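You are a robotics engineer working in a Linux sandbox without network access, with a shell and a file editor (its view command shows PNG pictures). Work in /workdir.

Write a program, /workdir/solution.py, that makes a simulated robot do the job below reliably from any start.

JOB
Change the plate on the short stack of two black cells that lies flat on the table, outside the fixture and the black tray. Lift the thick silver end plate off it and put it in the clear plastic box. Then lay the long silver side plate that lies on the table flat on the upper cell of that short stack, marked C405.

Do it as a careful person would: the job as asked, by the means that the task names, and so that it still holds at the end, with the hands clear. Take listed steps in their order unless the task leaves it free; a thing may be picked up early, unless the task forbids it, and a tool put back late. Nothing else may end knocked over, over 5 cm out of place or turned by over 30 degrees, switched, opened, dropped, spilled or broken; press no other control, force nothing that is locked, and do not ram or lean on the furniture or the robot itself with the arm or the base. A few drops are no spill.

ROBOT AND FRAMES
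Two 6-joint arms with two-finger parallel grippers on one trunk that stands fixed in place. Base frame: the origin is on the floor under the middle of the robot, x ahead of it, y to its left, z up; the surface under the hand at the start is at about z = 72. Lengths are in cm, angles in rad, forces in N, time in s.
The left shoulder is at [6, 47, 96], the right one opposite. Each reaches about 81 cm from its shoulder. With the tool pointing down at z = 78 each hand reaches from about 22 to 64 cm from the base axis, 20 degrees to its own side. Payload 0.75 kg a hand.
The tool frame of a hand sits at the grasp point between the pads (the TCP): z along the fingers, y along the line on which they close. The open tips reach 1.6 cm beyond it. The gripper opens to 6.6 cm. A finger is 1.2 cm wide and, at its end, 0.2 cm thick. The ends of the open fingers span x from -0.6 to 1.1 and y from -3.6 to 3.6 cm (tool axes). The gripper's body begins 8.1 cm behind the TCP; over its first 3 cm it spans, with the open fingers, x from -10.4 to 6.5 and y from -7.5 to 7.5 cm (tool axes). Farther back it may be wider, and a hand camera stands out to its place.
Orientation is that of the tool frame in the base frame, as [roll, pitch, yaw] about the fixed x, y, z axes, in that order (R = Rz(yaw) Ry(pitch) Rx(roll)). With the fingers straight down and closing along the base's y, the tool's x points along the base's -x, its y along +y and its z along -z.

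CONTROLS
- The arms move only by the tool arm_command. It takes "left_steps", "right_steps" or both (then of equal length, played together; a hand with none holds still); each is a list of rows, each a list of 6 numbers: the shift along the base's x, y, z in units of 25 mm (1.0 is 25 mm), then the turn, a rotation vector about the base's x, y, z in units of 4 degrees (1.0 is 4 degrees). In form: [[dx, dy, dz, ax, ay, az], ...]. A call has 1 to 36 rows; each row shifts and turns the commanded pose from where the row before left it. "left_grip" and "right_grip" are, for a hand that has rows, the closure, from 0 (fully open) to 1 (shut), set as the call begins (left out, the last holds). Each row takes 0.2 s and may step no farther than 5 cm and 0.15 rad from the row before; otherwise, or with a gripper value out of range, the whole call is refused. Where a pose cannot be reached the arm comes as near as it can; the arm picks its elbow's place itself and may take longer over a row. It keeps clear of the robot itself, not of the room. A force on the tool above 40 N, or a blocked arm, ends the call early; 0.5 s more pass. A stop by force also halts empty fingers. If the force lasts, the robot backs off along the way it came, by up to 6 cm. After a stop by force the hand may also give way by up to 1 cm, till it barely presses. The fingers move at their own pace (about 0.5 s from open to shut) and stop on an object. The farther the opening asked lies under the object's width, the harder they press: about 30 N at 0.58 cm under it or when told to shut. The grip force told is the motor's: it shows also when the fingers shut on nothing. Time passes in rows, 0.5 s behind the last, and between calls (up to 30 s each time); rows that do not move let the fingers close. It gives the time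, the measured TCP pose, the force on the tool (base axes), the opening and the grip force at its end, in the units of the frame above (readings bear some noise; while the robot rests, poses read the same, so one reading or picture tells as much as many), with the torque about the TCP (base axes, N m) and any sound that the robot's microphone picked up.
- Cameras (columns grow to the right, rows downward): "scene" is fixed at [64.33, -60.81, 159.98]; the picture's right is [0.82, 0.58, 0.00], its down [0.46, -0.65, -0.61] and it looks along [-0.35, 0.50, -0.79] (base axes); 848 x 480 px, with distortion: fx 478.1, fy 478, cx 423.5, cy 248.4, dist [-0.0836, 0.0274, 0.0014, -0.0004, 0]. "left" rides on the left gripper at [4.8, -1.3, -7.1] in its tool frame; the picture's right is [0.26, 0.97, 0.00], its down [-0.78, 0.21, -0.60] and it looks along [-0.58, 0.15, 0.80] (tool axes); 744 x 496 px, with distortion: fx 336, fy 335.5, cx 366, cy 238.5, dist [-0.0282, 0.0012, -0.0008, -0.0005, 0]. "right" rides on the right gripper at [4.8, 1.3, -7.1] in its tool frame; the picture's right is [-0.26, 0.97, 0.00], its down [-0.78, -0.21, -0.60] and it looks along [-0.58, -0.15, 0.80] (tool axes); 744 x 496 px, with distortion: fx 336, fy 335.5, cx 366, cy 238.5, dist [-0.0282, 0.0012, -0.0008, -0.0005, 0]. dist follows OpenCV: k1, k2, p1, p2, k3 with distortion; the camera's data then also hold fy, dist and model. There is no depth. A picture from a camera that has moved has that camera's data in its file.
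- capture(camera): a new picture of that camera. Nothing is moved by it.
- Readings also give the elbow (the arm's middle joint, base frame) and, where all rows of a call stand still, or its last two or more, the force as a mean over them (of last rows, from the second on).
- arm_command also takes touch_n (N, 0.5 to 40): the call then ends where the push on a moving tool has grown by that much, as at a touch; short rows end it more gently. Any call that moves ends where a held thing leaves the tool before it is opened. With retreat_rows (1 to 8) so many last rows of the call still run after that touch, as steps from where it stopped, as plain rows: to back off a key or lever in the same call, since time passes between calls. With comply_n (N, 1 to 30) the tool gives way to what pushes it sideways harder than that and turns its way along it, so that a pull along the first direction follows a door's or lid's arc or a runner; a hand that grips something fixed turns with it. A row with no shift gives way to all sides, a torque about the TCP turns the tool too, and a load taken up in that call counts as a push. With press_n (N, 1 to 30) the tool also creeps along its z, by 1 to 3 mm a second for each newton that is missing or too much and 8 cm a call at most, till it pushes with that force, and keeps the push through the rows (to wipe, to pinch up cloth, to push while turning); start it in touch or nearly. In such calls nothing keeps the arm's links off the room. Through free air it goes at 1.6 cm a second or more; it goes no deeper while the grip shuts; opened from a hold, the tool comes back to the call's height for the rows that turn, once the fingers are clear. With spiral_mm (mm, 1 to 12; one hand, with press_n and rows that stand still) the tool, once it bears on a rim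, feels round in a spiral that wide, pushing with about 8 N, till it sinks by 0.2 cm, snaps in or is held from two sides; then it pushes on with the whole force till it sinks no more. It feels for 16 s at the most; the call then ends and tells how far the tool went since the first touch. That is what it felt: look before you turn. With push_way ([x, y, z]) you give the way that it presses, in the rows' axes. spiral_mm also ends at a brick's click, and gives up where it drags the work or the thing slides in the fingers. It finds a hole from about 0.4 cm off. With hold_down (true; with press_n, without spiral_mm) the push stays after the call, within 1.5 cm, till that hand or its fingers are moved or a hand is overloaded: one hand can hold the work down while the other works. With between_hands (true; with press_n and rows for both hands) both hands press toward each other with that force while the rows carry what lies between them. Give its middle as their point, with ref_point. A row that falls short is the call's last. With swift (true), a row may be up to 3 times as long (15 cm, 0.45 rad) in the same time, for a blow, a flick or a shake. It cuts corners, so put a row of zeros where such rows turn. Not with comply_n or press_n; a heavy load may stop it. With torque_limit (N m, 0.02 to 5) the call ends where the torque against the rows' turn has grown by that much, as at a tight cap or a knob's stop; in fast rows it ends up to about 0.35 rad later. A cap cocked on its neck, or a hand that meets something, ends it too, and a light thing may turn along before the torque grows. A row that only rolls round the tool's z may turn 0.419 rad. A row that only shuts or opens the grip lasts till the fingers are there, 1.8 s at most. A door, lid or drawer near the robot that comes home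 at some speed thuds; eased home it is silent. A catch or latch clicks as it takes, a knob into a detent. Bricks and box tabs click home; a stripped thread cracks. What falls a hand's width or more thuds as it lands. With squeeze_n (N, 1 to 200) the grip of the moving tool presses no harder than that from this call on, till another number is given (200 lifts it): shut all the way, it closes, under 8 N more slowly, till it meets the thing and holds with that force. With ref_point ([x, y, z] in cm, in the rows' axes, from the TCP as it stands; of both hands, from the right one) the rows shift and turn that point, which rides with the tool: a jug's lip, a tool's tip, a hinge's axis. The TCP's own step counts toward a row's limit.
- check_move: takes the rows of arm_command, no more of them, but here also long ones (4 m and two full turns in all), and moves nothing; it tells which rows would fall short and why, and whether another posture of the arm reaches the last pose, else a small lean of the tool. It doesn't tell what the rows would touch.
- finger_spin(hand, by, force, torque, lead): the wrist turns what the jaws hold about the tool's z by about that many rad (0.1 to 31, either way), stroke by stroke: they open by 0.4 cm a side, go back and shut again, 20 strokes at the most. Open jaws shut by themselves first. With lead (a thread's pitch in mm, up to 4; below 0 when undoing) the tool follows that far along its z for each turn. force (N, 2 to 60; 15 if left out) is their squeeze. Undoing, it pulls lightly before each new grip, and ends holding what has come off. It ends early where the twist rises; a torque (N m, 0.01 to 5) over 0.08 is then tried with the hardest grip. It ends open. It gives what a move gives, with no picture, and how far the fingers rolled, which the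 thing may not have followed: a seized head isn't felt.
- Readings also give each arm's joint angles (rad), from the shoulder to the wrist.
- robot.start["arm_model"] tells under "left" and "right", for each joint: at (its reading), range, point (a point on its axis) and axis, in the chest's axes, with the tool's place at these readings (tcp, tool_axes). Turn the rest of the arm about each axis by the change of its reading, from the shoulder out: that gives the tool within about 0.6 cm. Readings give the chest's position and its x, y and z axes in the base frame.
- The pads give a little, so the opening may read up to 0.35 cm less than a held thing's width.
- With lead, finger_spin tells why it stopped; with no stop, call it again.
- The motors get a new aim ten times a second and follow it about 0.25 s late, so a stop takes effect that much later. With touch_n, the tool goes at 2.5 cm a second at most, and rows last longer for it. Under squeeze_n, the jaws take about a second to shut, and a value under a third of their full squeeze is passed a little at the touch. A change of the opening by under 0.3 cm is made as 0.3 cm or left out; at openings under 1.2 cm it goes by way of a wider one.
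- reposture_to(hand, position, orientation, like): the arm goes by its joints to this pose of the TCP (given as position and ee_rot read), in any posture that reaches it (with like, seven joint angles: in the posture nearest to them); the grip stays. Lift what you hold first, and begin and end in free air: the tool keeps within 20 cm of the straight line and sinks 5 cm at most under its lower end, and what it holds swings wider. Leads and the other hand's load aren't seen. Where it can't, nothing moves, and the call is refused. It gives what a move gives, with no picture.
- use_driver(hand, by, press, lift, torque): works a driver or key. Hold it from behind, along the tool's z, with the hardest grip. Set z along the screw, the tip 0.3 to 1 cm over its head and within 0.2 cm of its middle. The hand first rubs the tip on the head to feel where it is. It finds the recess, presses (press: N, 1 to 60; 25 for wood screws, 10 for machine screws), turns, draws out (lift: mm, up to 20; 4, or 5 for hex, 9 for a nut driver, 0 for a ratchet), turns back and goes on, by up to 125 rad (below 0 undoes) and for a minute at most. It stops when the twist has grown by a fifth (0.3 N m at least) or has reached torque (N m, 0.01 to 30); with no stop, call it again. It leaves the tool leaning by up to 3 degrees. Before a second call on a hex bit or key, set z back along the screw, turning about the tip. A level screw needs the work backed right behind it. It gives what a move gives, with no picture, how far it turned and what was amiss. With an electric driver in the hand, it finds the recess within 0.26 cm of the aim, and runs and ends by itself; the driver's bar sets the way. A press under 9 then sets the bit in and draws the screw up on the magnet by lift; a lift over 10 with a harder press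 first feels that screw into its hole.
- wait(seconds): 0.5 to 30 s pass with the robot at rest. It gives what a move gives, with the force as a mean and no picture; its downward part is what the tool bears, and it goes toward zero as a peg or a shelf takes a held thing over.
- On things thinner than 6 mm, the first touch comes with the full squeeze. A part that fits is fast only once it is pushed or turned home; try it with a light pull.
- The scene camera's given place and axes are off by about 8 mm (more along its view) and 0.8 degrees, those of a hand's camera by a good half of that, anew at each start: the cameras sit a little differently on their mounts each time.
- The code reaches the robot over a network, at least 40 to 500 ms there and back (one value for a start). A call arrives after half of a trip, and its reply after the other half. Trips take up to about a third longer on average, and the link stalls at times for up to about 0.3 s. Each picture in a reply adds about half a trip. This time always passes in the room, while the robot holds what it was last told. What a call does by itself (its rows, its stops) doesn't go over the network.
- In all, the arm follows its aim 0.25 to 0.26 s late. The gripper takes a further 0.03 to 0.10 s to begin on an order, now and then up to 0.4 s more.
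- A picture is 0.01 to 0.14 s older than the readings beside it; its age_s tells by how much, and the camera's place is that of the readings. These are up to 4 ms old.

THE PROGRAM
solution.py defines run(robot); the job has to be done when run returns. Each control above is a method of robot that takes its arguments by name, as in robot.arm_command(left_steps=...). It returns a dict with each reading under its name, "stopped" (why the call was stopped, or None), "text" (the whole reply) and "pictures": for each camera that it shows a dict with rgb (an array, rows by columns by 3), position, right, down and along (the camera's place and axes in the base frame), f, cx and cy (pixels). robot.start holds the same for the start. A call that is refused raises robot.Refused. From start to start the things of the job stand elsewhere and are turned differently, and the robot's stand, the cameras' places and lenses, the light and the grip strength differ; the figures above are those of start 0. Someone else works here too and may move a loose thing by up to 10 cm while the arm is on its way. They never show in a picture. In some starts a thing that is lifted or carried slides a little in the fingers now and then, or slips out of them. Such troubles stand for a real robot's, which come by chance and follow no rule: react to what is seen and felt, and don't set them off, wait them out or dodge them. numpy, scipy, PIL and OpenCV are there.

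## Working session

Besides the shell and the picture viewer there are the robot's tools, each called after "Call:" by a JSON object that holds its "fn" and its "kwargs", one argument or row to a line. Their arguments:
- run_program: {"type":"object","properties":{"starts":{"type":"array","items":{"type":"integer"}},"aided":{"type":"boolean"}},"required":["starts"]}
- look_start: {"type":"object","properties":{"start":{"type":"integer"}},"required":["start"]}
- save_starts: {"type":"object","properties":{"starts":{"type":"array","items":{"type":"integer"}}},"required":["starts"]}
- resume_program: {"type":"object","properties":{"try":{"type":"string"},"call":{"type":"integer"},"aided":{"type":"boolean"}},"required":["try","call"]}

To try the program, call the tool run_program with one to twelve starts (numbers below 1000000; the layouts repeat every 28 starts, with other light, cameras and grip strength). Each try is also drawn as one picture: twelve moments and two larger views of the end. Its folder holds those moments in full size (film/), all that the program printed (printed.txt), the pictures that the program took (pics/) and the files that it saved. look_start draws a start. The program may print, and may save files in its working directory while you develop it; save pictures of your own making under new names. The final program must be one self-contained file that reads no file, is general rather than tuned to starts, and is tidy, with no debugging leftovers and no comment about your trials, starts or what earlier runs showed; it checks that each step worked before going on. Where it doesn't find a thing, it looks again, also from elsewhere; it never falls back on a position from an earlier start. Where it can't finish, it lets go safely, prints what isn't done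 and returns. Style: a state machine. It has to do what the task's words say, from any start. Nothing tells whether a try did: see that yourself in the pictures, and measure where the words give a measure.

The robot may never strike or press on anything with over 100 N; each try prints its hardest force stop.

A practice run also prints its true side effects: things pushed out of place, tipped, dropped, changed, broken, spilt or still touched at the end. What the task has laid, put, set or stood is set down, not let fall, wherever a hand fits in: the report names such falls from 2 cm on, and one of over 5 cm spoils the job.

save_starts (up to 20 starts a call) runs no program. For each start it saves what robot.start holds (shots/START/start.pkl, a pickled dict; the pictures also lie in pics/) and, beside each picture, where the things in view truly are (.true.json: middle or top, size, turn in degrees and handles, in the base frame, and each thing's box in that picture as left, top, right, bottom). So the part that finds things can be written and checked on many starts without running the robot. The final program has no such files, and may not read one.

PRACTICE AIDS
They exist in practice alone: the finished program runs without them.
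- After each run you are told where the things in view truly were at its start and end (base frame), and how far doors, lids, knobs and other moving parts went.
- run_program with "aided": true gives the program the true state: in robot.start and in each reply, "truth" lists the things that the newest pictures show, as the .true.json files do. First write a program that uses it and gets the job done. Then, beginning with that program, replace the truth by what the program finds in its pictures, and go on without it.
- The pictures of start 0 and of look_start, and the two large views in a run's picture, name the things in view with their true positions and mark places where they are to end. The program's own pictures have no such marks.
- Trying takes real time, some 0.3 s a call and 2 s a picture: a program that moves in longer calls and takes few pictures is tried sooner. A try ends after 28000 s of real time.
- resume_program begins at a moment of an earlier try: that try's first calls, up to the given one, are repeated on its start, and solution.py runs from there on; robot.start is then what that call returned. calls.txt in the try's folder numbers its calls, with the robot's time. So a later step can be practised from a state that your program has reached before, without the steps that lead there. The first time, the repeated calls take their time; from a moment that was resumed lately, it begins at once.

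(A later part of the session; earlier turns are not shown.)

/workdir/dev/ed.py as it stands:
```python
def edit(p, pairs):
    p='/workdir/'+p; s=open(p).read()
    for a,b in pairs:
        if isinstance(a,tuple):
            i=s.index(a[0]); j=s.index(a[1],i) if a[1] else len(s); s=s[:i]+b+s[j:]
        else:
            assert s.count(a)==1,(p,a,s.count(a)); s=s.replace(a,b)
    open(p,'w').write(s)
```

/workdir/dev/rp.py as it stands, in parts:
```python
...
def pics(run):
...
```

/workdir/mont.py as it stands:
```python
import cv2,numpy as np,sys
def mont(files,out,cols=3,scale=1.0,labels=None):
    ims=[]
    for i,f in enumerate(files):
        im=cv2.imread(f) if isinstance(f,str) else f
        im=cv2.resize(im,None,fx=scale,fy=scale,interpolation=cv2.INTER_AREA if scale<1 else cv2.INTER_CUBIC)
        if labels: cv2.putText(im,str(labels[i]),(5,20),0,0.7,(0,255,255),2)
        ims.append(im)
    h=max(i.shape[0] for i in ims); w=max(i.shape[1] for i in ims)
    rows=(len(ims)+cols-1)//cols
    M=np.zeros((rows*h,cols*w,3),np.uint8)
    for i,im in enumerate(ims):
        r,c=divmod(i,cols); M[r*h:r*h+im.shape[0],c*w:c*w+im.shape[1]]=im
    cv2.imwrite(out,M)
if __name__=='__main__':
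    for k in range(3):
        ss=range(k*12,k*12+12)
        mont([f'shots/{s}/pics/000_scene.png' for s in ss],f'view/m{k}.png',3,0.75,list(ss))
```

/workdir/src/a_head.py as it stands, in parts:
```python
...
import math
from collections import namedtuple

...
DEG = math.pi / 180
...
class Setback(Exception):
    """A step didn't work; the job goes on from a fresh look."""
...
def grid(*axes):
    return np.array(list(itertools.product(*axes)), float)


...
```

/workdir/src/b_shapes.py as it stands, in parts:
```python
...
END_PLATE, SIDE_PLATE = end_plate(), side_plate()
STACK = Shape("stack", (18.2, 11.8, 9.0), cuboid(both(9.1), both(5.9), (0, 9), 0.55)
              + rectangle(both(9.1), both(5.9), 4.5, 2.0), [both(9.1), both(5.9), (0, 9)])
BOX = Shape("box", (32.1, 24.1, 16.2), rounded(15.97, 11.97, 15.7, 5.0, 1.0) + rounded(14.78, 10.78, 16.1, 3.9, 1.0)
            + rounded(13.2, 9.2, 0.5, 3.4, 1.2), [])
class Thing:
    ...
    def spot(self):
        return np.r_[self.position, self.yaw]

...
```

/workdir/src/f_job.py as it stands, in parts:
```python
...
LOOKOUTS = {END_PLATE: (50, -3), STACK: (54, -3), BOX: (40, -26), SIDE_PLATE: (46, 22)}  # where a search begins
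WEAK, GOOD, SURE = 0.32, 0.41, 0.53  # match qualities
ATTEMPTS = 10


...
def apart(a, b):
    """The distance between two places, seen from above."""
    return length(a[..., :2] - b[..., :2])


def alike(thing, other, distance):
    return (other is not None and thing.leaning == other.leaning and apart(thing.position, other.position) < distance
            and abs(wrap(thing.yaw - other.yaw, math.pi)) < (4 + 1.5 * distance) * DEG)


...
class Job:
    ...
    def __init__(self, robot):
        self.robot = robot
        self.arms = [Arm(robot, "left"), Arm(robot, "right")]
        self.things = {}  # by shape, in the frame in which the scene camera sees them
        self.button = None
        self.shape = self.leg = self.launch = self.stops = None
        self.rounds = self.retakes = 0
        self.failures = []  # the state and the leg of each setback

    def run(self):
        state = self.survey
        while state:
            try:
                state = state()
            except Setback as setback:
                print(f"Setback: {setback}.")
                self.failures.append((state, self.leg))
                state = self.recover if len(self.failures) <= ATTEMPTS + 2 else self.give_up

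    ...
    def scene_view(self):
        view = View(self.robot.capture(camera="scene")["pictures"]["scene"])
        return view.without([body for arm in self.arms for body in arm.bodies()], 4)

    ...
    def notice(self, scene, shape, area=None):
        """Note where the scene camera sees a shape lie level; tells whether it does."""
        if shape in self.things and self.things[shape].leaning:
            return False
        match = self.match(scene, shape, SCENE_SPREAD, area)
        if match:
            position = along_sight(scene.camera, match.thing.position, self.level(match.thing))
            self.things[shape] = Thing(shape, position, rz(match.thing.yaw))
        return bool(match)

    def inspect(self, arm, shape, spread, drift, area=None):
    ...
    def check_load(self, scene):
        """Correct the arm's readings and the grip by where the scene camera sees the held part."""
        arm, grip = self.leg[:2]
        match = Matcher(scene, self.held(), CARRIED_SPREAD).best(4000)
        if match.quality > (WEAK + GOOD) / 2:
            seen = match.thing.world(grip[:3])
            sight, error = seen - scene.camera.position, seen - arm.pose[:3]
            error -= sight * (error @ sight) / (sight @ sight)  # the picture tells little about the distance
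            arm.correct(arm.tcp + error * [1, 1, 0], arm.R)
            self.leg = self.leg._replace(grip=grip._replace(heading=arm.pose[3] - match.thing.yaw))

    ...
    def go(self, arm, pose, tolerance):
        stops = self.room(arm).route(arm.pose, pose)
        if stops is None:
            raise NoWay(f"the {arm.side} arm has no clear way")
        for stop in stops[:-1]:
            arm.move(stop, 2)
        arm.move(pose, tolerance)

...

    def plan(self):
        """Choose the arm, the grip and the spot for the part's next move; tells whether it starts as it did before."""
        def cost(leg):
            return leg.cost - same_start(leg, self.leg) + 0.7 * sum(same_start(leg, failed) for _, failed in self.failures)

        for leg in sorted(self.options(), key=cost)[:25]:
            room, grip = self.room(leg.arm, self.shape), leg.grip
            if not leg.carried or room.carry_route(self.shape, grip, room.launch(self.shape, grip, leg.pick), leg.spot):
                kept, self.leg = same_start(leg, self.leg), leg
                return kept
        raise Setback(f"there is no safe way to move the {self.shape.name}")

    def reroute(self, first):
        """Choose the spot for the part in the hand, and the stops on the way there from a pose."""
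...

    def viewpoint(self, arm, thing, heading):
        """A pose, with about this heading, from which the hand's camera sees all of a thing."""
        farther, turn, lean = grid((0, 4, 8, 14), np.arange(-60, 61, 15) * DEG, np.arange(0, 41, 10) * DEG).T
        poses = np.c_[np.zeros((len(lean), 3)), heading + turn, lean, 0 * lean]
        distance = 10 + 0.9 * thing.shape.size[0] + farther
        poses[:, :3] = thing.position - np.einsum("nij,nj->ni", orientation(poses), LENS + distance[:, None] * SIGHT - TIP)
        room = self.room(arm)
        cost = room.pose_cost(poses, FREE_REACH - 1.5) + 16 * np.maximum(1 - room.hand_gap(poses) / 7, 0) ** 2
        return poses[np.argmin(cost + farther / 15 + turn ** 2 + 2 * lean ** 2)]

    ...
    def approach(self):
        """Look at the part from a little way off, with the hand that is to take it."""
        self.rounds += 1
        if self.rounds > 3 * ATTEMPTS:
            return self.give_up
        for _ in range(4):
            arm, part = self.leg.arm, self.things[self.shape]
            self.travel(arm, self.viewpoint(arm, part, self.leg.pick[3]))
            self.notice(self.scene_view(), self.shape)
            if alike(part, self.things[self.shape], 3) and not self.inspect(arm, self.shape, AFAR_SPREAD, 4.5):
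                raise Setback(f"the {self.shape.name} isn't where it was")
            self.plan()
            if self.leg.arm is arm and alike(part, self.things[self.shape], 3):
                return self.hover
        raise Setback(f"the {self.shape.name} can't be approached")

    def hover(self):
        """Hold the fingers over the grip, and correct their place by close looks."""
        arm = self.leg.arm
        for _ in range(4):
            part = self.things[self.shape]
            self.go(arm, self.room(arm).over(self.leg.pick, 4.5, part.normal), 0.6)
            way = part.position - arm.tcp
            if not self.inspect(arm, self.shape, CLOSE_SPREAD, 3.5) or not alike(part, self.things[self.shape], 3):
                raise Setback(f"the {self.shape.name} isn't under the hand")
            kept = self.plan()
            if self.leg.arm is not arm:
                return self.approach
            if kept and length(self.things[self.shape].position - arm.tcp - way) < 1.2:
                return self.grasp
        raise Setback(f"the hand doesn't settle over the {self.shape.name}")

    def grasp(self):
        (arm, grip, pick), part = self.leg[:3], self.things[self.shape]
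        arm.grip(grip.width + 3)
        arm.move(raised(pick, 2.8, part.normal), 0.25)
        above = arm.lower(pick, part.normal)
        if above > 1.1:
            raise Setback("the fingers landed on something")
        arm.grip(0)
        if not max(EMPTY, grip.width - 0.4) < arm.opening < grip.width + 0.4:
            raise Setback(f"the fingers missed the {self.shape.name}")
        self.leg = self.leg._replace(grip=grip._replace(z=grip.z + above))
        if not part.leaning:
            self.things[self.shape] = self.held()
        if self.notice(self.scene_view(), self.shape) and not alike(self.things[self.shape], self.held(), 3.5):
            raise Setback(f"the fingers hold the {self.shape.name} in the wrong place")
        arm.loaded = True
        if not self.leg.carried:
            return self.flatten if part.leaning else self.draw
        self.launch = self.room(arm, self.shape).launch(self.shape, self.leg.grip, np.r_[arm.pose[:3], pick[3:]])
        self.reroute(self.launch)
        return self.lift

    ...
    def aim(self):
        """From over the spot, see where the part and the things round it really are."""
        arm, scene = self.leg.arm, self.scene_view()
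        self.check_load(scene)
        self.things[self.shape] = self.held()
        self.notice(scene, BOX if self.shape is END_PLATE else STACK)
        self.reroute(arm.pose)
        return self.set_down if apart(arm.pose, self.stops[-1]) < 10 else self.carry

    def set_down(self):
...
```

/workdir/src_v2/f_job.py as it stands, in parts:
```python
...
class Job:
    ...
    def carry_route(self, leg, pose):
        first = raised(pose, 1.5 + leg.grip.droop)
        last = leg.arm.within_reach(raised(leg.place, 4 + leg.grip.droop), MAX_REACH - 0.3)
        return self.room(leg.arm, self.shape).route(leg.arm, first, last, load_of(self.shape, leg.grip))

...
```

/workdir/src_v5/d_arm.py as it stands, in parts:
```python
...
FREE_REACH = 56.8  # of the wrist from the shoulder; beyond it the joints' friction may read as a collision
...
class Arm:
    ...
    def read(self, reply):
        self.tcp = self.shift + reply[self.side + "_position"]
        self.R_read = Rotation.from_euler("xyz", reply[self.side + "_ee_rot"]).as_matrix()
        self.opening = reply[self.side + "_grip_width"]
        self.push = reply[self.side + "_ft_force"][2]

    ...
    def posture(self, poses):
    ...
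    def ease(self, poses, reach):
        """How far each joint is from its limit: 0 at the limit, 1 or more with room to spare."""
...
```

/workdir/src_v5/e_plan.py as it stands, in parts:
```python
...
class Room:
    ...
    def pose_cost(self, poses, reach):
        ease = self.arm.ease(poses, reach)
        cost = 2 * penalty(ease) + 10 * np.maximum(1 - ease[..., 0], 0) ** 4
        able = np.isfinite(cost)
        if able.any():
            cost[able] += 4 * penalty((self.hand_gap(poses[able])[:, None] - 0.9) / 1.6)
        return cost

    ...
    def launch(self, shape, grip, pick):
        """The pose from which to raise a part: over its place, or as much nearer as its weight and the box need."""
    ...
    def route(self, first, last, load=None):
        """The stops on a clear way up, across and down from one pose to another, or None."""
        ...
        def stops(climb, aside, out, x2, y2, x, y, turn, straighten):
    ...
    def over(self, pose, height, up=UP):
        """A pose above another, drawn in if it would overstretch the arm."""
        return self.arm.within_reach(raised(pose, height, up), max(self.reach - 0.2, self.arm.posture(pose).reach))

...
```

Call:
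{"fn": "run_program", "kwargs": {
  "starts": [12,18,19,20,21,22,23,24,25,26,27,2],
  "aided": true
}}

```text
start 12: the program ran to its end; ended at 283 s after 129 calls; force stops 0; side effects: none; picture: runs/030_start12/film.png
truly, at the start (base frame, cm): end plate middle [54.8, -3.0, 82.0], turned -90.0 degrees; reject box middle [34.9, -30.7, 80.1], turned -180.0 degrees; side plate middle [57.8, 30.0, 72.8], turned -159.0 degrees; battery cell middle [53.0, -2.8, 78.7], turned 0.0 degrees; battery cell middle [53.0, -2.8, 74.2], turned 0.0 degrees
truly, at the end (base frame, cm): end plate middle [34.4, -30.7, 73.4], turned 180.0 degrees; reject box middle [34.9, -30.7, 80.1], turned -180.0 degrees; side plate middle [53.1, -3.1, 81.8], turned 178.0 degrees; battery cell middle [53.0, -2.8, 78.7], turned 0.0 degrees
truly, parts that move: tall yellow clamp slides from 0 (shut) to 20 (open) mm: 0 at the start, 0 to 0 on the way, 0 at the end; short yellow clamp slides from 0 (shut) to 20 (open) mm: 0 at the start, 0 to 0 on the way, 0 at the end; near black pusher slides from 0 (shut) to 20 (open) mm: 0 at the start, 0 to 0 on the way, 0 at the end; red stop button slides from 0 (shut) to 8 (open) mm: 0 at the start, 0 to 0 on the way, 0 at the end; rear clamp switch turns from 0 (shut) to 90 (open) degrees: 0 at the start, 0 to 0 on the way, 0 at the end; front clamp switch turns from 0 (shut) to 90 (open) degrees: 0 at the start, 0 to 0 on the way, 0 at the end; side clamp switch turns from 0 (shut) to 90 (open) degrees: 0 at the start, 0 to 0 on the way, 0 at the end; blue reset button slides from 0 (shut) to 4 (open) mm: -0 at the start, -0 to -0 on the way, -0 at the end
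Done: the end plate is in the box and the side plate lies on the stack.
calls 129 pics 24 t 282.1 cpu 62 legs 4

start 18: the program ran to its end; ended at 240 s after 106 calls; force stops 0; side effects: none; picture: runs/030_start18/film.png
truly, at the start (base frame, cm): end plate middle [54.8, -3.0, 82.0], turned -90.0 degrees; reject box middle [38.0, -25.0, 80.1], turned 0.0 degrees; side plate middle [38.5, 20.2, 72.8], turned -111.0 degrees; battery cell middle [53.0, -2.8, 78.7], turned 0.0 degrees; battery cell middle [53.0, -2.8, 74.2], turned 0.0 degrees
truly, at the end (base frame, cm): end plate middle [38.4, -25.2, 73.4], turned 1.0 degrees; reject box middle [38.0, -25.0, 80.1], turned 0.0 degrees; side plate middle [53.3, -2.6, 81.8], turned -4.0 degrees; battery cell middle [53.0, -2.8, 78.7], turned 0.0 degrees
truly, parts that move: tall yellow clamp slides from 0 (shut) to 20 (open) mm: 0 at the start, 0 to 0 on the way, 0 at the end; short yellow clamp slides from 0 (shut) to 20 (open) mm: 0 at the start, 0 to 0 on the way, 0 at the end; red stop button slides from 0 (shut) to 8 (open) mm: 0 at the start, 0 to 0 on the way, 0 at the end; near black pusher slides from 0 (shut) to 20 (open) mm: 0 at the start, 0 to 0 on the way, 0 at the end; rear clamp switch turns from 0 (shut) to 90 (open) degrees: 0 at the start, 0 to 0 on the way, 0 at the end
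Done: the end plate is in the box and the side plate lies on the stack.
calls 106 pics 19 t 239.3 cpu 45 legs 3

start 19: the program ran to its end; ended at 453 s after 222 calls; force stops 0; side effects: none; picture: runs/030_start19/film.png
truly, at the start (base frame, cm): end plate middle [59.8, 2.0, 82.0], turned -90.0 degrees; reject box middle [43.0, -20.0, 80.1], turned 0.0 degrees; side plate middle [60.7, 26.6, 72.8], turned 179.0 degrees; battery cell middle [58.0, 2.2, 78.7], turned 0.0 degrees
truly, at the end (base frame, cm): end plate middle [40.8, -19.6, 73.4], turned -174.0 degrees; reject box middle [38.9, -19.0, 80.1], turned 5.0 degrees; side plate middle [58.4, 1.7, 81.8], turned -178.0 degrees; battery cell middle [58.0, 2.2, 78.7], turned 0.0 degrees
truly, parts that move: rear clamp switch turns from 0 (shut) to 90 (open) degrees: 0 at the start, 0 to 0 on the way, 0 at the end; front clamp switch turns from 0 (shut) to 90 (open) degrees: 0 at the start, 0 to 0 on the way, 0 at the end; red stop button slides from 0 (shut) to 8 (open) mm: 0 at the start, 0 to 0 on the way, 0 at the end; side clamp switch turns from 0 (shut) to 90 (open) degrees: 0 at the start, 0 to 0 on the way, 0 at the end; tall yellow clamp slides from 0 (shut) to 20 (open) mm: 0 at the start, 0 to 0 on the way, 0 at the end; short yellow clamp slides from 0 (shut) to 20 (open) mm: 0 at the start, 0 to 0 on the way, 0 at the end; near black pusher slides from 0 (shut) to 20 (open) mm: 0 at the start, 0 to 0 on the way, 0 at the end
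Setback: the left arm has no clear way.
   STOP 139 stopped in row 3 (left hand): the held thing left the tool; the commanded pose is now the 
Setback: the part slipped out of the fingers.
Setback: the left arm has no clear way.
   STOP 178 stopped in row 3 (left hand): the held thing left the tool; the commanded pose is now the 
Setback: the part slipped out of the fingers.
Done: the end plate is in the box and the side plate lies on the stack.
calls 222 pics 44 t 452.6 cpu 125 legs 6

start 20: the program ran to its end; ended at 307 s after 148 calls; force stops 0; side effects: none; picture: runs/030_start20/film.png
truly, at the start (base frame, cm): end plate middle [54.8, -3.0, 82.0], turned -90.0 degrees; reject box middle [43.5, -25.9, 80.1], turned -1.0 degrees; side plate middle [46.6, 32.0, 72.8], turned -27.0 degrees; battery cell middle [53.0, -2.8, 78.7], turned 0.0 degrees
truly, at the end (base frame, cm): end plate middle [44.3, -26.1, 73.4], turned 180.0 degrees; reject box middle [43.5, -25.9, 80.1], turned -1.0 degrees; side plate middle [53.3, -3.2, 81.8], turned -8.0 degrees; battery cell middle [53.0, -2.8, 78.7], turned 0.0 degrees
truly, parts that move: tall yellow clamp slides from 0 (shut) to 20 (open) mm: 0 at the start, 0 to 0 on the way, 0 at the end; short yellow clamp slides from 0 (shut) to 20 (open) mm: 0 at the start, 0 to 0 on the way, 0 at the end; near black pusher slides from 0 (shut) to 20 (open) mm: 0 at the start, 0 to 0 on the way, 0 at the end; red stop button slides from 0 (shut) to 8 (open) mm: 0 at the start, 0 to 0 on the way, 0 at the end; rear clamp switch turns from 0 (shut) to 90 (open) degrees: 0 at the start, 0 to 0 on the way, 0 at the end; front clamp switch turns from 0 (shut) to 90 (open) degrees: 0 at the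 start, 0 to 0 on the way, 0 at the end; side clamp switch turns from 0 (shut) to 90 (open) degrees: 0 at the start, 0 to 0 on the way, 0 at the end; blue reset button slides from 0 (shut) to 4 (open) mm: -0 at the start, -0 to -0 on the way, -0 at the end
Setback: the side plate isn't under the hand.
Done: the end plate is in the box and the side plate lies on the stack.
calls 148 pics 28 t 306.3 cpu 70 legs 4

start 21: the program ran to its end; ended at 305 s after 148 calls; force stops 0; side effects: none; picture: runs/030_start21/film.png
truly, at the start (base frame, cm): end plate middle [54.7, -8.0, 82.0], turned -90.0 degrees; reject box middle [38.0, -30.0, 80.1], turned 0.0 degrees; side plate middle [34.8, 23.2, 72.8], turned 7.0 degrees; battery cell middle [53.0, -7.8, 78.7], turned 0.0 degrees; battery cell middle [53.0, -7.8, 74.2], turned 0.0 degrees
truly, at the end (base frame, cm): end plate middle [38.3, -30.9, 73.4], turned -178.0 degrees; reject box middle [38.0, -30.0, 80.1], turned 0.0 degrees; side plate middle [53.1, -8.8, 81.8], turned -173.0 degrees; battery cell middle [53.0, -7.8, 78.7], turned 0.0 degrees
truly, parts that move: front clamp switch turns from 0 (shut) to 90 (open) degrees: 0 at the start, 0 to 0 on the way, 0 at the end; side clamp switch turns from 0 (shut) to 90 (open) degrees: 0 at the start, 0 to 0 on the way, 0 at the end; blue reset button slides from 0 (shut) to 4 (open) mm: -0 at the start, -0 to -0 on the way, -0 at the end; console power switch turns from 0 (shut) to 90 (open) degrees: 90 at the start, 90 to 90 on the way, 90 at the end; red stop button slides from 0 (shut) to 8 (open) mm: 0 at the start, 0 to 0 on the way, 0 at the end; rear clamp switch turns from 0 (shut) to 90 (open) degrees: 0 at the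 start, 0 to 0 on the way, 0 at the end; tall yellow clamp slides from 0 (shut) to 20 (open) mm: 0 at the start, 0 to 0 on the way, 0 at the end; short yellow clamp slides from 0 (shut) to 20 (open) mm: 0 at the start, 0 to 0 on the way, 0 at the end
Done: the end plate is in the box and the side plate lies on the stack.
calls 148 pics 25 t 304.8 cpu 61 legs 4

start 22: the program ran to its end; ended at 366 s after 158 calls; force stops 0; side effects: none; picture: runs/030_start22/film.png
truly, at the start (base frame, cm): end plate middle [59.8, -8.0, 82.0], turned -90.0 degrees; reject box middle [42.4, -33.6, 80.1], turned -4.0 degrees; side plate middle [65.7, 16.3, 72.8], turned -1.0 degrees; battery cell middle [58.0, -7.8, 78.7], turned 0.0 degrees; battery cell middle [58.0, -7.8, 74.2], turned 0.0 degrees
truly, at the end (base frame, cm): end plate middle [44.6, -33.5, 73.4], turned 176.0 degrees; reject box middle [42.4, -33.6, 80.1], turned -4.0 degrees; side plate middle [57.8, -7.0, 81.8], turned -6.0 degrees; battery cell middle [58.0, -7.8, 78.7], turned 0.0 degrees
truly, parts that move: tall yellow clamp slides from 0 (shut) to 20 (open) mm: 0 at the start, 0 to 0 on the way, 0 at the end; short yellow clamp slides from 0 (shut) to 20 (open) mm: 0 at the start, 0 to 0 on the way, 0 at the end; near black pusher slides from 0 (shut) to 20 (open) mm: 0 at the start, 0 to 0 on the way, 0 at the end; red stop button slides from 0 (shut) to 8 (open) mm: 0 at the start, 0 to 0 on the way, 0 at the end; rear clamp switch turns from 0 (shut) to 90 (open) degrees: 0 at the start, 0 to 0 on the way, 0 at the end; front clamp switch turns from 0 (shut) to 90 (open) degrees: 0 at the start, 0 to 0 on the way, 0 at the end; side clamp switch turns from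 0 (shut) to 90 (open) degrees: 0 at the start, 0 to 0 on the way, 0 at the end; blue reset button slides from 0 (shut) to 4 (open) mm: -0 at the start, -0 to -0 on the way, -0 at the end
Setback: the fingers hold the end plate in the wrong place.
Done: the end plate is in the box and the side plate lies on the stack.
calls 158 pics 30 t 365.2 cpu 75 legs 5

start 23: the program ran to its end; ended at 455 s after 205 calls; force stops 0; side effects: none; picture: runs/030_start23/film.png
truly, at the start (base frame, cm): end plate middle [54.8, -8.0, 82.0], turned -90.0 degrees; reject box middle [34.9, -35.0, 80.1], turned 177.0 degrees; side plate middle [35.9, 17.1, 72.8], turned -174.0 degrees; battery cell middle [53.0, -7.8, 78.7], turned 0.0 degrees; battery cell middle [53.0, -7.8, 74.2], turned 0.0 degrees
truly, at the end (base frame, cm): end plate middle [35.8, -35.3, 73.4], turned -2.0 degrees; reject box middle [34.9, -35.0, 80.1], turned 177.0 degrees; side plate middle [52.4, -8.0, 81.8], turned 159.0 degrees; battery cell middle [53.0, -7.8, 78.7], turned 0.0 degrees
truly, parts that move: console power switch turns from 0 (shut) to 90 (open) degrees: 90 at the start, 90 to 90 on the way, 90 at the end; red stop button slides from 0 (shut) to 8 (open) mm: 0 at the start, 0 to 0 on the way, 0 at the end; rear clamp switch turns from 0 (shut) to 90 (open) degrees: 0 at the start, 0 to 0 on the way, 0 at the end; front clamp switch turns from 0 (shut) to 90 (open) degrees: 0 at the start, 0 to 0 on the way, 0 at the end; side clamp switch turns from 0 (shut) to 90 (open) degrees: 0 at the start, 0 to 0 on the way, 0 at the end; tall yellow clamp slides from 0 (shut) to 20 (open) mm: 0 at the start, 0 to 0 on the way, 0 at the end; short yellow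 clamp slides from 0 (shut) to 20 (open) mm: 0 at the start, 0 to 0 on the way, 0 at the end; near black pusher slides from 0 (shut) to 20 (open) mm: 0 at the start, 0 to 0 on the way, 0 at the end
   STOP 28 stopped in row 19 (right hand): the held thing left the tool; the commanded pose is now th
Setback: the part slipped out of the fingers.
   STOP 93 stopped in row 5 (left hand): the held thing left the tool; the commanded pose is now the 
Setback: the part slipped out of the fingers.
Setback: the fingers landed on something.
   STOP 138 stopped in row 18 (left hand): the held thing left the tool; the commanded pose is now the
Setback: the part slipped out of the fingers.
Setback: the side plate isn't under the hand.
Done: the end plate is in the box and the side plate lies on the stack.
calls 205 pics 41 t 454.7 cpu 120 legs 6

start 24: the program ran to its end; ended at 300 s after 137 calls; force stops 1, the hardest at 40 N; side effects: none; picture: runs/030_start24/film.png
truly, at the start (base frame, cm): end plate middle [59.8, -3.0, 82.0], turned -90.0 degrees; reject box middle [43.8, -28.9, 80.1], turned 9.0 degrees; side plate middle [59.5, 23.1, 72.8], turned -56.0 degrees; battery cell middle [58.0, -2.8, 78.7], turned 0.0 degrees
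truly, at the end (base frame, cm): end plate middle [40.2, -31.1, 73.4], turned 9.0 degrees; reject box middle [43.0, -29.4, 80.1], turned 8.0 degrees; side plate middle [58.0, -3.3, 81.8], turned -10.0 degrees; battery cell middle [58.0, -2.8, 78.7], turned 0.0 degrees
truly, parts that move: tall yellow clamp slides from 0 (shut) to 20 (open) mm: 0 at the start, 0 to 0 on the way, 0 at the end; short yellow clamp slides from 0 (shut) to 20 (open) mm: 0 at the start, 0 to 0 on the way, 0 at the end; red stop button slides from 0 (shut) to 8 (open) mm: 0 at the start, 0 to 0 on the way, 0 at the end; near black pusher slides from 0 (shut) to 20 (open) mm: 0 at the start, 0 to 0 on the way, 0 at the end; rear clamp switch turns from 0 (shut) to 90 (open) degrees: 0 at the start, 0 to 0 on the way, 0 at the end; front clamp switch turns from 0 (shut) to 90 (open) degrees: 0 at the start, 0 to 0 on the way, 0 at the end; side clamp switch turns from 0 (shut) to 90 (open) degrees: 0 at the start, 0 to 0 on the way, 0 at the end; blue reset button slides from 0 (shut) to 4 (open) mm: -0 at the start, -0 to -0 on the way, -0 at the end
   STOP 47 stopped in row 9 (right hand): the force on the tool passed its limit at 40 N (the reading
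   STOP 90 stopped in row 2 (left hand): the held thing left the tool; the commanded pose is now the 
Setback: the part slipped out of the fingers.
Done: the end plate is in the box and the side plate lies on the stack.
calls 137 pics 23 t 299.4 cpu 60 legs 4

start 25: the program ran to its end; ended at 423 s after 168 calls; force stops 0; side effects: none; picture: runs/030_start25/film.png
truly, at the start (base frame, cm): end plate middle [59.8, 2.0, 82.0], turned -90.0 degrees; reject box middle [45.1, -24.0, 80.1], turned -5.0 degrees; side plate middle [41.5, 26.4, 72.8], turned 35.0 degrees; battery cell middle [58.0, 2.2, 78.7], turned 0.0 degrees
truly, at the end (base frame, cm): end plate middle [45.3, -24.3, 73.4], turned 178.0 degrees; reject box middle [45.1, -24.0, 80.1], turned -5.0 degrees; side plate middle [58.8, 2.3, 81.8], turned 178.0 degrees; battery cell middle [58.0, 2.2, 78.7], turned 0.0 degrees
truly, parts that move: red stop button slides from 0 (shut) to 8 (open) mm: 0 at the start, 0 to 0 on the way, 0 at the end; rear clamp switch turns from 0 (shut) to 90 (open) degrees: 0 at the start, 0 to 0 on the way, 0 at the end; front clamp switch turns from 0 (shut) to 90 (open) degrees: 0 at the start, 0 to 0 on the way, 0 at the end; tall yellow clamp slides from 0 (shut) to 20 (open) mm: 0 at the start, 0 to 0 on the way, 0 at the end; short yellow clamp slides from 0 (shut) to 20 (open) mm: 0 at the start, 0 to 0 on the way, 0 at the end; near black pusher slides from 0 (shut) to 20 (open) mm: 0 at the start, 0 to 0 on the way, 0 at the end
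   STOP 50 stopped in row 9 (left hand): the held thing left the tool; the commanded pose is now the 
Setback: the part slipped out of the fingers.
Done: the end plate is in the box and the side plate lies on the stack.
calls 168 pics 30 t 422.5 cpu 71 legs 5

start 26: the program ran to its end; ended at 189 s after 85 calls; force stops 0; side effects: none; picture: runs/030_start26/film.png
truly, at the start (base frame, cm): end plate middle [54.7, -8.0, 82.0], turned -90.0 degrees; reject box middle [38.0, -30.0, 80.1], turned 0.0 degrees; side plate middle [45.5, 13.3, 72.8], turned 13.0 degrees; battery cell middle [53.0, -7.8, 78.7], turned 0.0 degrees; battery cell middle [53.0, -7.8, 74.2], turned 0.0 degrees
truly, at the end (base frame, cm): end plate middle [37.9, -30.0, 73.4], turned -180.0 degrees; reject box middle [38.0, -30.0, 80.1], turned 0.0 degrees; side plate middle [52.8, -7.5, 81.8], turned -13.0 degrees; battery cell middle [53.0, -7.8, 78.7], turned 0.0 degrees
truly, parts that move: front clamp switch turns from 0 (shut) to 90 (open) degrees: 0 at the start, 0 to 0 on the way, 0 at the end; side clamp switch turns from 0 (shut) to 90 (open) degrees: 0 at the start, 0 to 0 on the way, 0 at the end; blue reset button slides from 0 (shut) to 4 (open) mm: -0 at the start, -0 to -0 on the way, -0 at the end; console power switch turns from 0 (shut) to 90 (open) degrees: 90 at the start, 90 to 90 on the way, 90 at the end; red stop button slides from 0 (shut) to 8 (open) mm: 0 at the start, 0 to 0 on the way, 0 at the end; rear clamp switch turns from 0 (shut) to 90 (open) degrees: 0 at the start, 0 to 0 on the way, 0 at the end; tall yellow clamp slides from 0 (shut) to 20 (open) mm: 0 at the start, 0 to 0 on the way, 0 at the end; short yellow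 clamp slides from 0 (shut) to 20 (open) mm: 0 at the start, 0 to 0 on the way, 0 at the end
Done: the end plate is in the box and the side plate lies on the stack.
calls 85 pics 14 t 188.8 cpu 34 legs 2

start 27: the program ran to its end; ended at 340 s after 158 calls; force stops 1, the hardest at 40 N; side effects: none; picture: runs/030_start27/film.png
truly, at the start (base frame, cm): end plate middle [49.8, -3.0, 82.0], turned -90.0 degrees; reject box middle [34.9, -28.8, 80.1], turned 4.0 degrees; side plate middle [30.4, 33.6, 72.8], turned -82.0 degrees; battery cell middle [48.0, -2.8, 78.7], turned 0.0 degrees; battery cell middle [48.0, -2.8, 74.2], turned 0.0 degrees
truly, at the end (base frame, cm): end plate middle [35.0, -28.5, 73.4], turned -175.0 degrees; reject box middle [34.9, -28.8, 80.1], turned 4.0 degrees; side plate middle [48.1, -2.9, 81.8], turned 1.0 degrees; battery cell middle [48.0, -2.8, 78.7], turned 0.0 degrees
truly, parts that move: tall yellow clamp slides from 0 (shut) to 20 (open) mm: 0 at the start, 0 to 0 on the way, 0 at the end; short yellow clamp slides from 0 (shut) to 20 (open) mm: 0 at the start, 0 to 0 on the way, 0 at the end; near black pusher slides from 0 (shut) to 20 (open) mm: 0 at the start, 0 to 0 on the way, 0 at the end; red stop button slides from 0 (shut) to 8 (open) mm: 0 at the start, 0 to 0 on the way, 0 at the end; rear clamp switch turns from 0 (shut) to 90 (open) degrees: 0 at the start, 0 to 0 on the way, 0 at the end; front clamp switch turns from 0 (shut) to 90 (open) degrees: 0 at the start, 0 to 0 on the way, 0 at the end; side clamp switch turns from 0 (shut) to 90 (open) degrees: 0 at the start, 0 to 0 on the way, 0 at the end; blue reset button slides from 0 (shut) to 4 (open) mm: -0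 at the start, -0 to -0 on the way, -0 at the end
Setback: the fingers landed on something.
   STOP 101 stopped in row 1 (left hand): the force on the tool passed its limit at 40 N (the readings
Done: the end plate is in the box and the side plate lies on the stack.
calls 158 pics 29 t 339.8 cpu 76 legs 5

start 2: the program ran to its end; ended at 236 s after 112 calls; force stops 1, the hardest at 40 N; side effects: none; picture: runs/030_start2/film.png
truly, at the start (base frame, cm): end plate middle [59.8, -3.0, 82.0], turned -90.0 degrees; reject box middle [43.0, -25.0, 80.1], turned 0.0 degrees; side plate middle [49.6, 14.7, 72.8], turned 21.0 degrees; battery cell middle [58.0, -2.8, 78.7], turned 0.0 degrees; battery cell middle [58.0, -2.8, 74.2], turned 0.0 degrees
truly, at the end (base frame, cm): end plate middle [43.4, -30.9, 73.4], turned 179.0 degrees; reject box middle [39.9, -29.4, 80.1], turned 0.0 degrees; side plate middle [58.3, -2.4, 81.8], turned -9.0 degrees; battery cell middle [58.0, -2.8, 78.7], turned 0.0 degrees
truly, parts that move: blue reset button slides from 0 (shut) to 4 (open) mm: -0 at the start, -0 to -0 on the way, -0 at the end; console power switch turns from 0 (shut) to 90 (open) degrees: 90 at the start, 90 to 90 on the way, 90 at the end; red stop button slides from 0 (shut) to 8 (open) mm: 0 at the start, 0 to 0 on the way, 0 at the end; rear clamp switch turns from 0 (shut) to 90 (open) degrees: 0 at the start, 0 to 0 on the way, 0 at the end; front clamp switch turns from 0 (shut) to 90 (open) degrees: 0 at the start, 0 to 0 on the way, 0 at the end; side clamp switch turns from 0 (shut) to 90 (open) degrees: 0 at the start, 0 to 0 on the way, 0 at the end; tall yellow clamp slides from 0 (shut) to 20 (open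) mm: 0 at the start, 0 to 0 on the way, 0 at the end; short yellow clamp slides from 0 (shut) to 20 (open) mm: 0 at the start, 0 to 0 on the way, 0 at the end
   STOP 48 stopped in row 13 (right hand): the force on the tool passed its limit at 40 N (the readin
Done: the end plate is in the box and the side plate lies on the stack.
calls 112 pics 21 t 236.1 cpu 53 legs 3
```

```bash
cd /workdir; for s in 24 2; do echo "== $s"; cat runs/030_start$s/diag.txt | grep -B12 -A16 "STOP 4[78]" | cut -c1-150; done; echo == 19; grep " box \|^\[\(lift\|aim\|set_down\|draw\)" runs/030_start19/diag.txt | head -14;  grep -B8 -A3 "no clear way" runs/030_start19/diag.txt | cut -c1-150
```

```text
== 24
    #7 end plate q0.56 s0.77 err [ 0.9  0.4 -0.6] -0
    #8 end plate q0.58 s0.70 err [-0.9 -1.2  0.6] -2
    shift [ 2.   1.4 -0.6] twist [-1.   2.2 -1.5] 
[hover] call 31 t 73
    #9 end plate q0.59 s0.40 err [ 1.  -0.1  0.4] -0
    shift [ 2.   1.8 -1. ] twist [ 0.1  0.5 -2.3] 
[grasp] call 34 t 82
    lowered: off [ 0.1  0.3 -0.6] [0.1 0.7 0.2]
    shut 0.57
    #10 end plate q0.32 s0.40 err [1. 0. 0.] 2
    route ['[ 43.  -28.8  76.3] [-172.   30.    0.]'] 4 from [50.  -2.9 82.4] [42. 30.  0.] R 49.9
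[lift] call 45 t 96
   STOP 47 stopped in row 9 (right hand): the force on the tool passed its limit at 40 N (the reading
[carry] call 49 t 104
[aim] call 55 t 129
    load q0.30 err [3.5 2.2 0.9] 1 true tilt 3
    #11 box q0.66 s0.73 err [0.8 0.3 1. ] -0
    route ['[ 43.  -28.9  76.3] [-171.   30.    0.]'] 2 from [ 42.6 -26.6  95. ] [-171.   32.   -2.] R 53.0
[set_down] call 56 t 129
    lowered: off [ 0.2 -0.   0.5] [ 0.3 -0.5 -0.4]
[survey] call 66 t 144
    #12 end plate q0.49 s1.00 err [ 0.5  0.4 -0.9] -1
    #12 stack q0.66 s1.00 err [ 0.9  0.3 -0. ] -0
    #12 box q0.68 s0.96 err [0.9 0.3 0.8] -0
    #12 side plate q0.63 s1.00 err [1.1 0.3 0.8] -1
[choose] call 70 t 154
    plan left c4.1 carry grip [-0.4  5.3] pick [56.4 20.5 72.2] [-57.  15.   0.] place [35.  16.4 72.2] [-150.   15.    0.] reach [52.4 43.4]
[approach] call 70 t 154
    #13 side plate q0.63 s1.00 err [1.1 0.4 0.8] -1
== 2
    #8 end plate q0.51 s1.00 err [ 1.6 -1.2 -0.9] 2
    #9 end plate q0.59 s0.70 err [-0.5  0.4 -0.2] 3
    shift [ 2.1 -0.7  0.2] twist [-4.3  0.1  2.7] 
[hover] call 35 t 76
    #10 end plate q0.51 s0.46 err [ 1.5 -0.   0.1] 3
    shift [ 2.4 -1.1  0. ] twist [-4.1 -0.5  4.2] 
[grasp] call 38 t 86
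    lowered: off [ 0.2  0.  -0.1] [-0.1  0.2 -0.3]
    shut 0.59
    #11 end plate q0.57 s0.58 err [ 1.6 -0.7 -0.3] 1
    route ['[ 48.  -25.3  76.8] [ 2. 35.  0.]'] 3 from [47.1 -0.2 82.9] [58. 35.  0.] R 50.3
[lift] call 46 t 98
   STOP 48 stopped in row 13 (right hand): the force on the tool passed its limit at 40 N (the readin
[carry] call 50 t 107
[aim] call 52 t 115
    shift [ 2.8 -0.5  0. ] twist [-4.1 -0.5  4.2] 
    load q0.42 err [2.8 1.1 3.8] 0 true tilt 9
    #12 box q0.46 s0.80 err [4.6 3.9 3.3] 1
    route ['[ 45.5 -29.3  76.8] [ 4. 35.  0.]'] 2 from [ 44.6 -24.2  98.1] [ 3. 38. -2.] R 39.1
[set_down] call 53 t 115
    lowered: off [0.7 0.3 0.7] [-0.2  1.7  0.3]
[survey] call 63 t 130
    #13 end plate NONE q0.32
    #13 end plate NONE q0.32
    #14 end plate q0.62 s1.00 err [ 3.9 -1.5  0.3] -2
    shift [ 2.8 -0.5 -0.2] twist [-5.1  0.4  4. ] 
    #14 end plate NONE q0.32
    #14 stack q0.65 s1.00 err [ 1.8 -0.8 -0.5] 1
    #14 box q0.50 s0.79 err [ 2.5 -0.3  0.7] 0
== 19
    #1 box q0.45 s0.95 err [1.6 1.9 1.9] 0
[draw] call 26 t 48
    #7 box q0.46 s0.96 err [1.6 1.8 1.8] 0
[lift] call 48 t 95
[aim] call 53 t 110
    #12 box q0.46 s0.73 err [1.6 2.2 2.3] 0
[set_down] call 54 t 110
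    #13 box q0.46 s0.97 err [1.6 2.  2. ] 0
[lift] call 90 t 184
[aim] call 94 t 195
    #19 box q0.53 s0.80 err [1.8 2.1 2.1] 0
[set_down] call 95 t 195
    #20 box q0.51 s0.84 err [1.8 2.  2.2] -0
    #23 box q0.51 s0.83 err [1.9 2.1 2.2] -0
    #20 side plate q0.66 s0.89 err [1.1 0.8 0.7] 1
[choose] call 111 t 220
    plan left c2.0 carry grip [-1.6  5.3] pick [60.2 32.5 72.2] [-0. 45.  0.] place [57.6  7.7 81.2] [-0. 45.  0.] reach [40.5 51.5]
[approach] call 111 t 220
    #21 side plate q0.67 s0.89 err [1.1 0.8 0.7] 0
    #22 side plate q0.68 s0.87 err [ 1.  -0.9  0.9] 0
    shift [ 2.1  0.5 -0.7] twist [-2.2 -1.1 -2.5] 
[hover] call 115 t 230
Setback: the left arm has no clear way.
[recover] call 115 t 230
[survey] call 115 t 230
    #23 end plate q0.35 s1.00 err [ 0.9  0.3 -0.3] 1
--
    #28 side plate q0.66 s0.91 err [1.2 0.8 0.7] 0
[choose] call 145 t 294
    plan left c1.6 carry grip [-1.6  5.3] pick [59.7 32.4 72.2] [-1. 45.  0.] place [57.6  7.7 81.2] [-0. 45.  0.] reach [40.6 52.7]
[approach] call 145 t 294
    #29 side plate q0.66 s0.91 err [1.2 0.8 0.7] 0
    #30 side plate q0.69 s0.94 err [1.3 0.4 0.7] -0
    shift [ 2.1  0.6 -0.8] twist [-1.9 -1.2 -2.6] 
[hover] call 149 t 304
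Setback: the left arm has no clear way.
[recover] call 149 t 304
[survey] call 149 t 304
    #31 end plate q0.35 s1.00 err [ 0.9  0.2 -0.4] 1
```

```bash
cd /workdir; for s in 22 23 27 20; do echo "== $s"; cat runs/030_start$s/diag.txt | grep -B11 -A4 "wrong place\|landed on\|under the hand" | cut -c1-150; done
```

```text
== 22
[approach] call 5 t 10
    #2 end plate q0.45 s0.54 err [-0.2  0.9 -1.1] -0
    #3 end plate q0.57 s0.77 err [-1.1  0.9 -0.7] 4
    shift [-0.2 -0.6  0.7] twist [-2.5 -1.4  5.2] 
[hover] call 9 t 19
    #4 end plate q0.58 s0.40 err [-0.3 -0.4  0. ] 1
    shift [-0.4 -0.2  0.7] twist [ 0.6 -2.2  5.1] 
[grasp] call 12 t 34
    lowered: off [0.1 0.  0.4] [ 0.1  0.3 -0.1]
    shut 0.6
    #5 end plate q0.43 s0.55 err [-3.1 -1.2 -1.3] 87
Setback: the fingers hold the end plate in the wrong place.
[recover] call 21 t 48
[survey] call 24 t 56
    #6 end plate q0.44 s0.83 err [-0.3  0.7 -0.8] -0
    #6 stack q0.43 s0.70 err [-0.3  0.8 -0.9] 1
== 23
[choose] call 99 t 215
    plan left c3.2 carry grip [0.4 5.3] pick [35.1 22.1 72.2] [ 1. -0.  0.] place [37.  13.2 72.2] [15.  0.  0.] reach [39.9 47.3]
[approach] call 99 t 215
    #20 side plate q0.68 s1.00 err [-1.9 -0.4  0.9] -0
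    #21 side plate q0.72 s0.96 err [-1.9 -0.3  0.1] 0
    shift [-2.6  0.1  0.1] twist [-0.7  2.9 -1.4] 
[hover] call 103 t 224
    #22 side plate q0.52 s0.40 err [-2.6 -0.2 -1.1] -2
    shift [-2.5 -0.1  1.2] twist [-1.   6.1 -2.9] 
[grasp] call 106 t 234
    lowered: off [ 0.2 -0.2  1.4] [-0.2  0.7 -0.3]
Setback: the fingers landed on something.
[recover] call 111 t 242
[survey] call 114 t 246
    #23 end plate NONE q0.26
    #23 stack q0.65 s1.00 err [-1.9 -0.5 -0. ] -0
--
    #29 side plate q0.62 s1.00 err [-1.9 -0.5  0.8] 0
[choose] call 144 t 307
    plan left c3.1 carry grip [ 2.6 -5.3] pick [46.9 15.8 72.2] [-81.  45.   0.] place [50.  -2.2 81.2] [-15.  45.   0.] reach [45.  55.2]
[approach] call 144 t 307
    #30 side plate q0.64 s0.92 err [-1.9 -0.5  0.7] -0
    #31 side plate q0.64 s0.88 err [-2.  -0.2 -0.1] 2
    shift [-1.9  0.1  0.3] twist [ 3.6 -0.  -1. ] 
[hover] call 148 t 316
    #32 side plate q0.44 s0.40 err [-2.6 -2.8 -0.6] -2
    shift [-1.6  2.5  0.8] twist [ 6.3 -0.9 -5. ] 
    #33 side plate NONE q0.38
Setback: the side plate isn't under the hand.
[recover] call 156 t 334
[survey] call 156 t 334
    #34 end plate NONE q0.27
    #34 stack q0.66 s0.94 err [-1.9 -0.5  0. ] -0
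== 27
[approach] call 5 t 11
    #2 end plate q0.47 s0.97 err [ 0.1  0.9 -1.6] -0
    #3 end plate q0.50 s0.87 err [-0.5  0.6 -1.2] 5
    shift [-0.7  0.5  1.2] twist [2.  1.7 4.7] 
[hover] call 9 t 19
    #4 end plate q0.55 s0.47 err [-0.9  1.2  1. ] -1
    shift [-0.1  0.5  0.2] twist [1.2 0.1 4.4] 
    #5 end plate q0.55 s0.50 err [-0.2  1.1 -0.1] -0
    shift [-0.1  0.5  0.3] twist [1.2 0.  4.5] 
[grasp] call 17 t 39
    lowered: off [0.6 0.7 1.1] [ 0.3  2.2 -1.3]
Setback: the fingers landed on something.
[recover] call 25 t 53
[survey] call 28 t 59
    #6 end plate q0.48 s1.00 err [ 0.2  0.9 -1.7] -0
    #6 stack NONE q0.45
== 20
    #12 box q0.62 s1.00 err [0.8 1.3 2.9] 1
    #12 side plate q0.76 s1.00 err [0.4 1.2 2.7] -0
[choose] call 63 t 131
    plan left c3.8 carry grip [-0.4  5.3] pick [44.5 28.7 72.2] [-27.  -0.   0.] place [54.  27.5 72.2] [-135.    0.    0.] reach [44.4 52.1]
[approach] call 63 t 131
    #13 side plate q0.77 s0.80 err [0.5 1.3 2.7] 0
    #14 side plate q0.62 s0.93 err [-0.1  0.6  0.2] 0
    shift [-0.5  1.4  0.7] twist [-1.5 -0.   1.3] 
[hover] call 67 t 140
    #15 side plate q0.61 s0.40 err [0.4 2.1 0. ] 1
    shift [-0.5  1.4  0.7] twist [-1.1  0.3  1.3] 
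Setback: the side plate isn't under the hand.
[recover] call 70 t 150
[survey] call 70 t 150
    #16 end plate q0.53 s1.00 err [ 0.1  0.7 -0.3] 0
    #16 stack q0.60 s1.00 err [0.4 1.  0.4] 0
```

```bash
cd /workdir; cat > /tmp/t.py <<'EOF'
exec(open('/workdir/dev/rp.py').read())
P=pics('030_start19'); p=P[21]; a=p['arm']; print(p['state'],p['cam'],a.pose)
for z in (0,2.8,4.5,8):
    pose=np.array([60.2,32.5,72.2+z,0,45*DEG,0]); print(z,a.ease(pose,FREE_REACH), a.posture(pose).wrist_bend/DEG)
EOF
python3 /tmp/t.py
```

```text
approach left [50.62 27.35 96.59 -0.    0.01 -0.  ]
0 [ 3.64  4.32  4.98  0.34 12.87  0.89  1.45  6.39] 18.03874313860601
2.8 [ 3.74  4.22  5.88  0.14 13.16  1.21  2.14  6.39] 15.73448967756718
4.5 [ 3.77  4.19  6.41  0.04 13.32  1.47  2.7   6.39] 14.435540376365408
8 [ 3.81  4.15  7.45 -0.13 13.57  2.21  4.29  6.39] 12.444007772590547
```

```bash
cd /workdir; cat > /tmp/e1.py <<'EOF'
exec(open('/workdir/dev/ed.py').read())
edit('src/f_job.py',[
("WEAK, GOOD, SURE = 0.32, 0.41, 0.53","WEAK, FAIR, GOOD, SURE = 0.32, 0.365, 0.41, 0.5"),
("(WEAK + GOOD) / 2","FAIR"),
('"""Note where the scene camera sees a shape lie level; tells whether it does."""','"""Note where the scene camera sees a shape lie level; gives the quality of the match, or 0."""'),
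("""self.things[shape].leaning:
            return False
        match = self.match(scene""","""self.things[shape].leaning:
            return 0
        match = self.match(scene"""),
("        return bool(match)\n","        return match.quality if match else 0\n"),
("if self.notice(self.scene_view(), self.shape) and not alike(","if self.notice(self.scene_view(), self.shape) > SURE and not alike("),
("""        self.notice(scene, BOX if self.shape is END_PLATE else STACK)
        self.reroute(arm.pose)
        return self.set_down if apart(arm.pose, self.stops[-1]) < 10 else self.carry
""","""        target = self.things[BOX if self.shape is END_PLATE else STACK]
        self.notice(scene, target.shape)
        self.reroute(arm.pose)
        still = alike(target, self.things[target.shape], 1.5)
        self.rounds += not still
        return self.set_down if (still or self.rounds > ROUNDS) and apart(arm.pose, self.stops[-1]) < 10 else self.carry
"""),
("ATTEMPTS = 10\n","ATTEMPTS, ROUNDS = 10, 30  # how many setbacks, and how many looks before a grasp or a descent, are borne\n"),
("self.rounds > 3 * ATTEMPTS","self.rounds > ROUNDS"),
("""            room, grip = self.room(leg.arm, self.shape), leg.grip
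            if not leg.carried or room.carry_route(self.shape, grip, room.launch(self.shape, grip, leg.pick), leg.spot):
                kept""","""            if self.passable(leg):
                kept"""),
("""    def plan(self):""","""    def passable(self, leg):
        \"\"\"Whether there is a clear way for the hand to the part, and for the part to its spot.\"\"\"
        arm, grip, pick = leg[:3]
        room = self.room(arm, self.shape)
        if leg.carried and not room.carry_route(self.shape, grip, room.launch(self.shape, grip, pick), leg.spot):
            return False
        return bool(self.room(arm).route(self.viewpoint(leg), self.hovering(leg)))

    def plan(self):"""),
(("    def viewpoint(self","        distance = 10 +"),"""    def hovering(self, leg):
        return self.room(leg.arm).over(leg.pick, 4.5, self.things[self.shape].normal)

    def viewpoint(self, leg):
        \"\"\"A pose, headed about as for the grip, from which the hand's camera sees all of the part.\"\"\"
        thing = self.things[self.shape]
        farther, turn, lean = grid((0, 4, 8, 14), np.arange(-60, 61, 15) * DEG, np.arange(0, 41, 10) * DEG).T
        poses = np.c_[np.zeros((len(lean), 3)), leg.pick[3] + turn, lean, 0 * lean]
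"""),
("        room = self.room(arm)\n        cost = room.pose_cost(poses, FREE_REACH - 1.5)","        room = self.room(leg.arm)\n        cost = room.pose_cost(poses, FREE_REACH - 1.5)"),
("self.viewpoint(arm, part, self.leg.pick[3])","self.viewpoint(self.leg)"),
("self.go(arm, self.room(arm).over(self.leg.pick, 4.5, part.normal), 0.6)","self.go(arm, self.hovering(self.leg), 0.6)"),
])
EOF
python3 /tmp/e1.py && ./build.sh; cat dev/p1.py
```

```text
1509 solution.py
exec(open('/workdir/dev/s1.py').read().split("if __name__")[0])
np.set_printoptions(suppress=True,precision=1,linewidth=250)
def show(job):
    l=job.leg; g=l.grip; room=job.room(l.arm,job.shape); pl=hand_pose(l.spot,g); la=room.launch(job.shape,g,l.pick) if l.carried else pl; part=job.things[job.shape]
    rt=room.carry_route(job.shape,g,la,l.spot) if l.carried else [pl]; sl=held_spot(la,g)-held_spot(l.pick,g)
    ref=job.things[BOX] if job.shape is END_PLATE and l.spot[2]==BOX_FLOOR else job.things[STACK]
    return f'{l.arm.side[0]} c{l.cost:.1f} g({g.x:.1f},{g.y:.1f}) l{g.lean/DEG:.0f} sw{wrap(l.pick[3]-g.heading-part.yaw)/DEG:.0f} sl({sl[0]:.0f},{sl[1]:.0f},{sl[3]/DEG:.0f}) h{wrap(l.pick[3])/DEG:.0f}>{wrap(pl[3])/DEG:.0f} {ref.shape.name[0]}{l.spot[:3]-ref.position} gap{room.hand_gap(np.array([l.pick,pl]))} r{l.arm.posture(np.array([l.pick,la,pl])).reach} z{max(q[2] for q in rt):.0f}'
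if __name__=='__main__':
  which=[SH[sys.argv[1].replace('_',' ')]]
  for s in map(int,sys.argv[2:] or range(28)):
    d,T=shot(s); job=Job(Fake(d)); job.things=dict(T); job.button=T[STACK].position+[-2.9,49.8,8]
    for shape in which:
        t0=time.time(); out=f'{s:2d} {T[STACK].position[:2].round()}'; job.shape=shape
        if shape is SIDE_PLATE: del job.things[END_PLATE]
        for k in range(3):
            job.leg=None
            try: job.plan()
            except Setback as e: out+=' NONE'; break
            out+=' | '+show(job); l=job.leg; job.things[shape]=Thing(shape,l.spot[:3],rz(l.spot[3]))
            if (job.boxed() if shape is END_PLATE else job.laid()): break
        print(out,"%.1fs"%(time.time()-t0),flush=True)
```

```bash
cd /workdir; cat > /tmp/e1.py <<'EOF'
exec(open('/workdir/dev/ed.py').read())
edit('src/a_head.py',[("from collections import namedtuple","from collections import Counter, namedtuple")])
edit('src/f_job.py',[
("ATTEMPTS, ROUNDS = 10, 30  # how many setbacks, and how many looks before a grasp or a descent, are borne\n","ATTEMPTS, VISITS = 10, 30  # how many setbacks are borne, and how often a state may come round\n"),
("        self.rounds = self.retakes = 0\n","        self.retakes = 0  # tries left to set a fallen part down anew\n"),
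("""        state = self.survey
        while state:
            try:
""","""        state, visits = self.survey, Counter()
        while state:
            visits[state] += 1
            try:
                if visits[state] > VISITS:
                    raise Setback("the job isn't getting on")
"""),
("""        self.rounds += 1
        if self.rounds > ROUNDS:
            return self.give_up
""",""),
("""        self.rounds += not still
        return self.set_down if (still or self.rounds > ROUNDS) and apart""","""        return self.set_down if still and apart"""),
])
EOF
python3 /tmp/e1.py && ./build.sh; (python3 dev/p1.py end_plate > /tmp/p_end.txt &  python3 dev/p1.py side_plate > /tmp/p_side.txt; wait); grep -c NONE /tmp/p_end.txt /tmp/p_side.txt; awk -F'|' '{printf "%s:%d ", substr($1,1,2), NF-1}' /tmp/p_end.txt; echo; awk -F'|' '{printf "%s:%d ", substr($1,1,2), NF-1}' /tmp/p_side.txt
```

```text
1508 solution.py
/tmp/p_end.txt:0
/tmp/p_side.txt:0
 0:1  1:2  2:2  3:3  4:2  5:2  6:2  7:1  8:1  9:2 10:2 11:1 12:2 13:2 14:1 15:2 16:2 17:2 18:2 19:3 20:2 21:1 22:2 23:1 24:3 25:3 26:1 27:1 
 0:1  1:2  2:1  3:2  4:1  5:1  6:2  7:2  8:2  9:2 10:1 11:2 12:2 13:2 14:1 15:1 16:1 17:2 18:1 19:1 20:2 21:1 22:2 23:2 24:1 25:1 26:1 27:2 
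```

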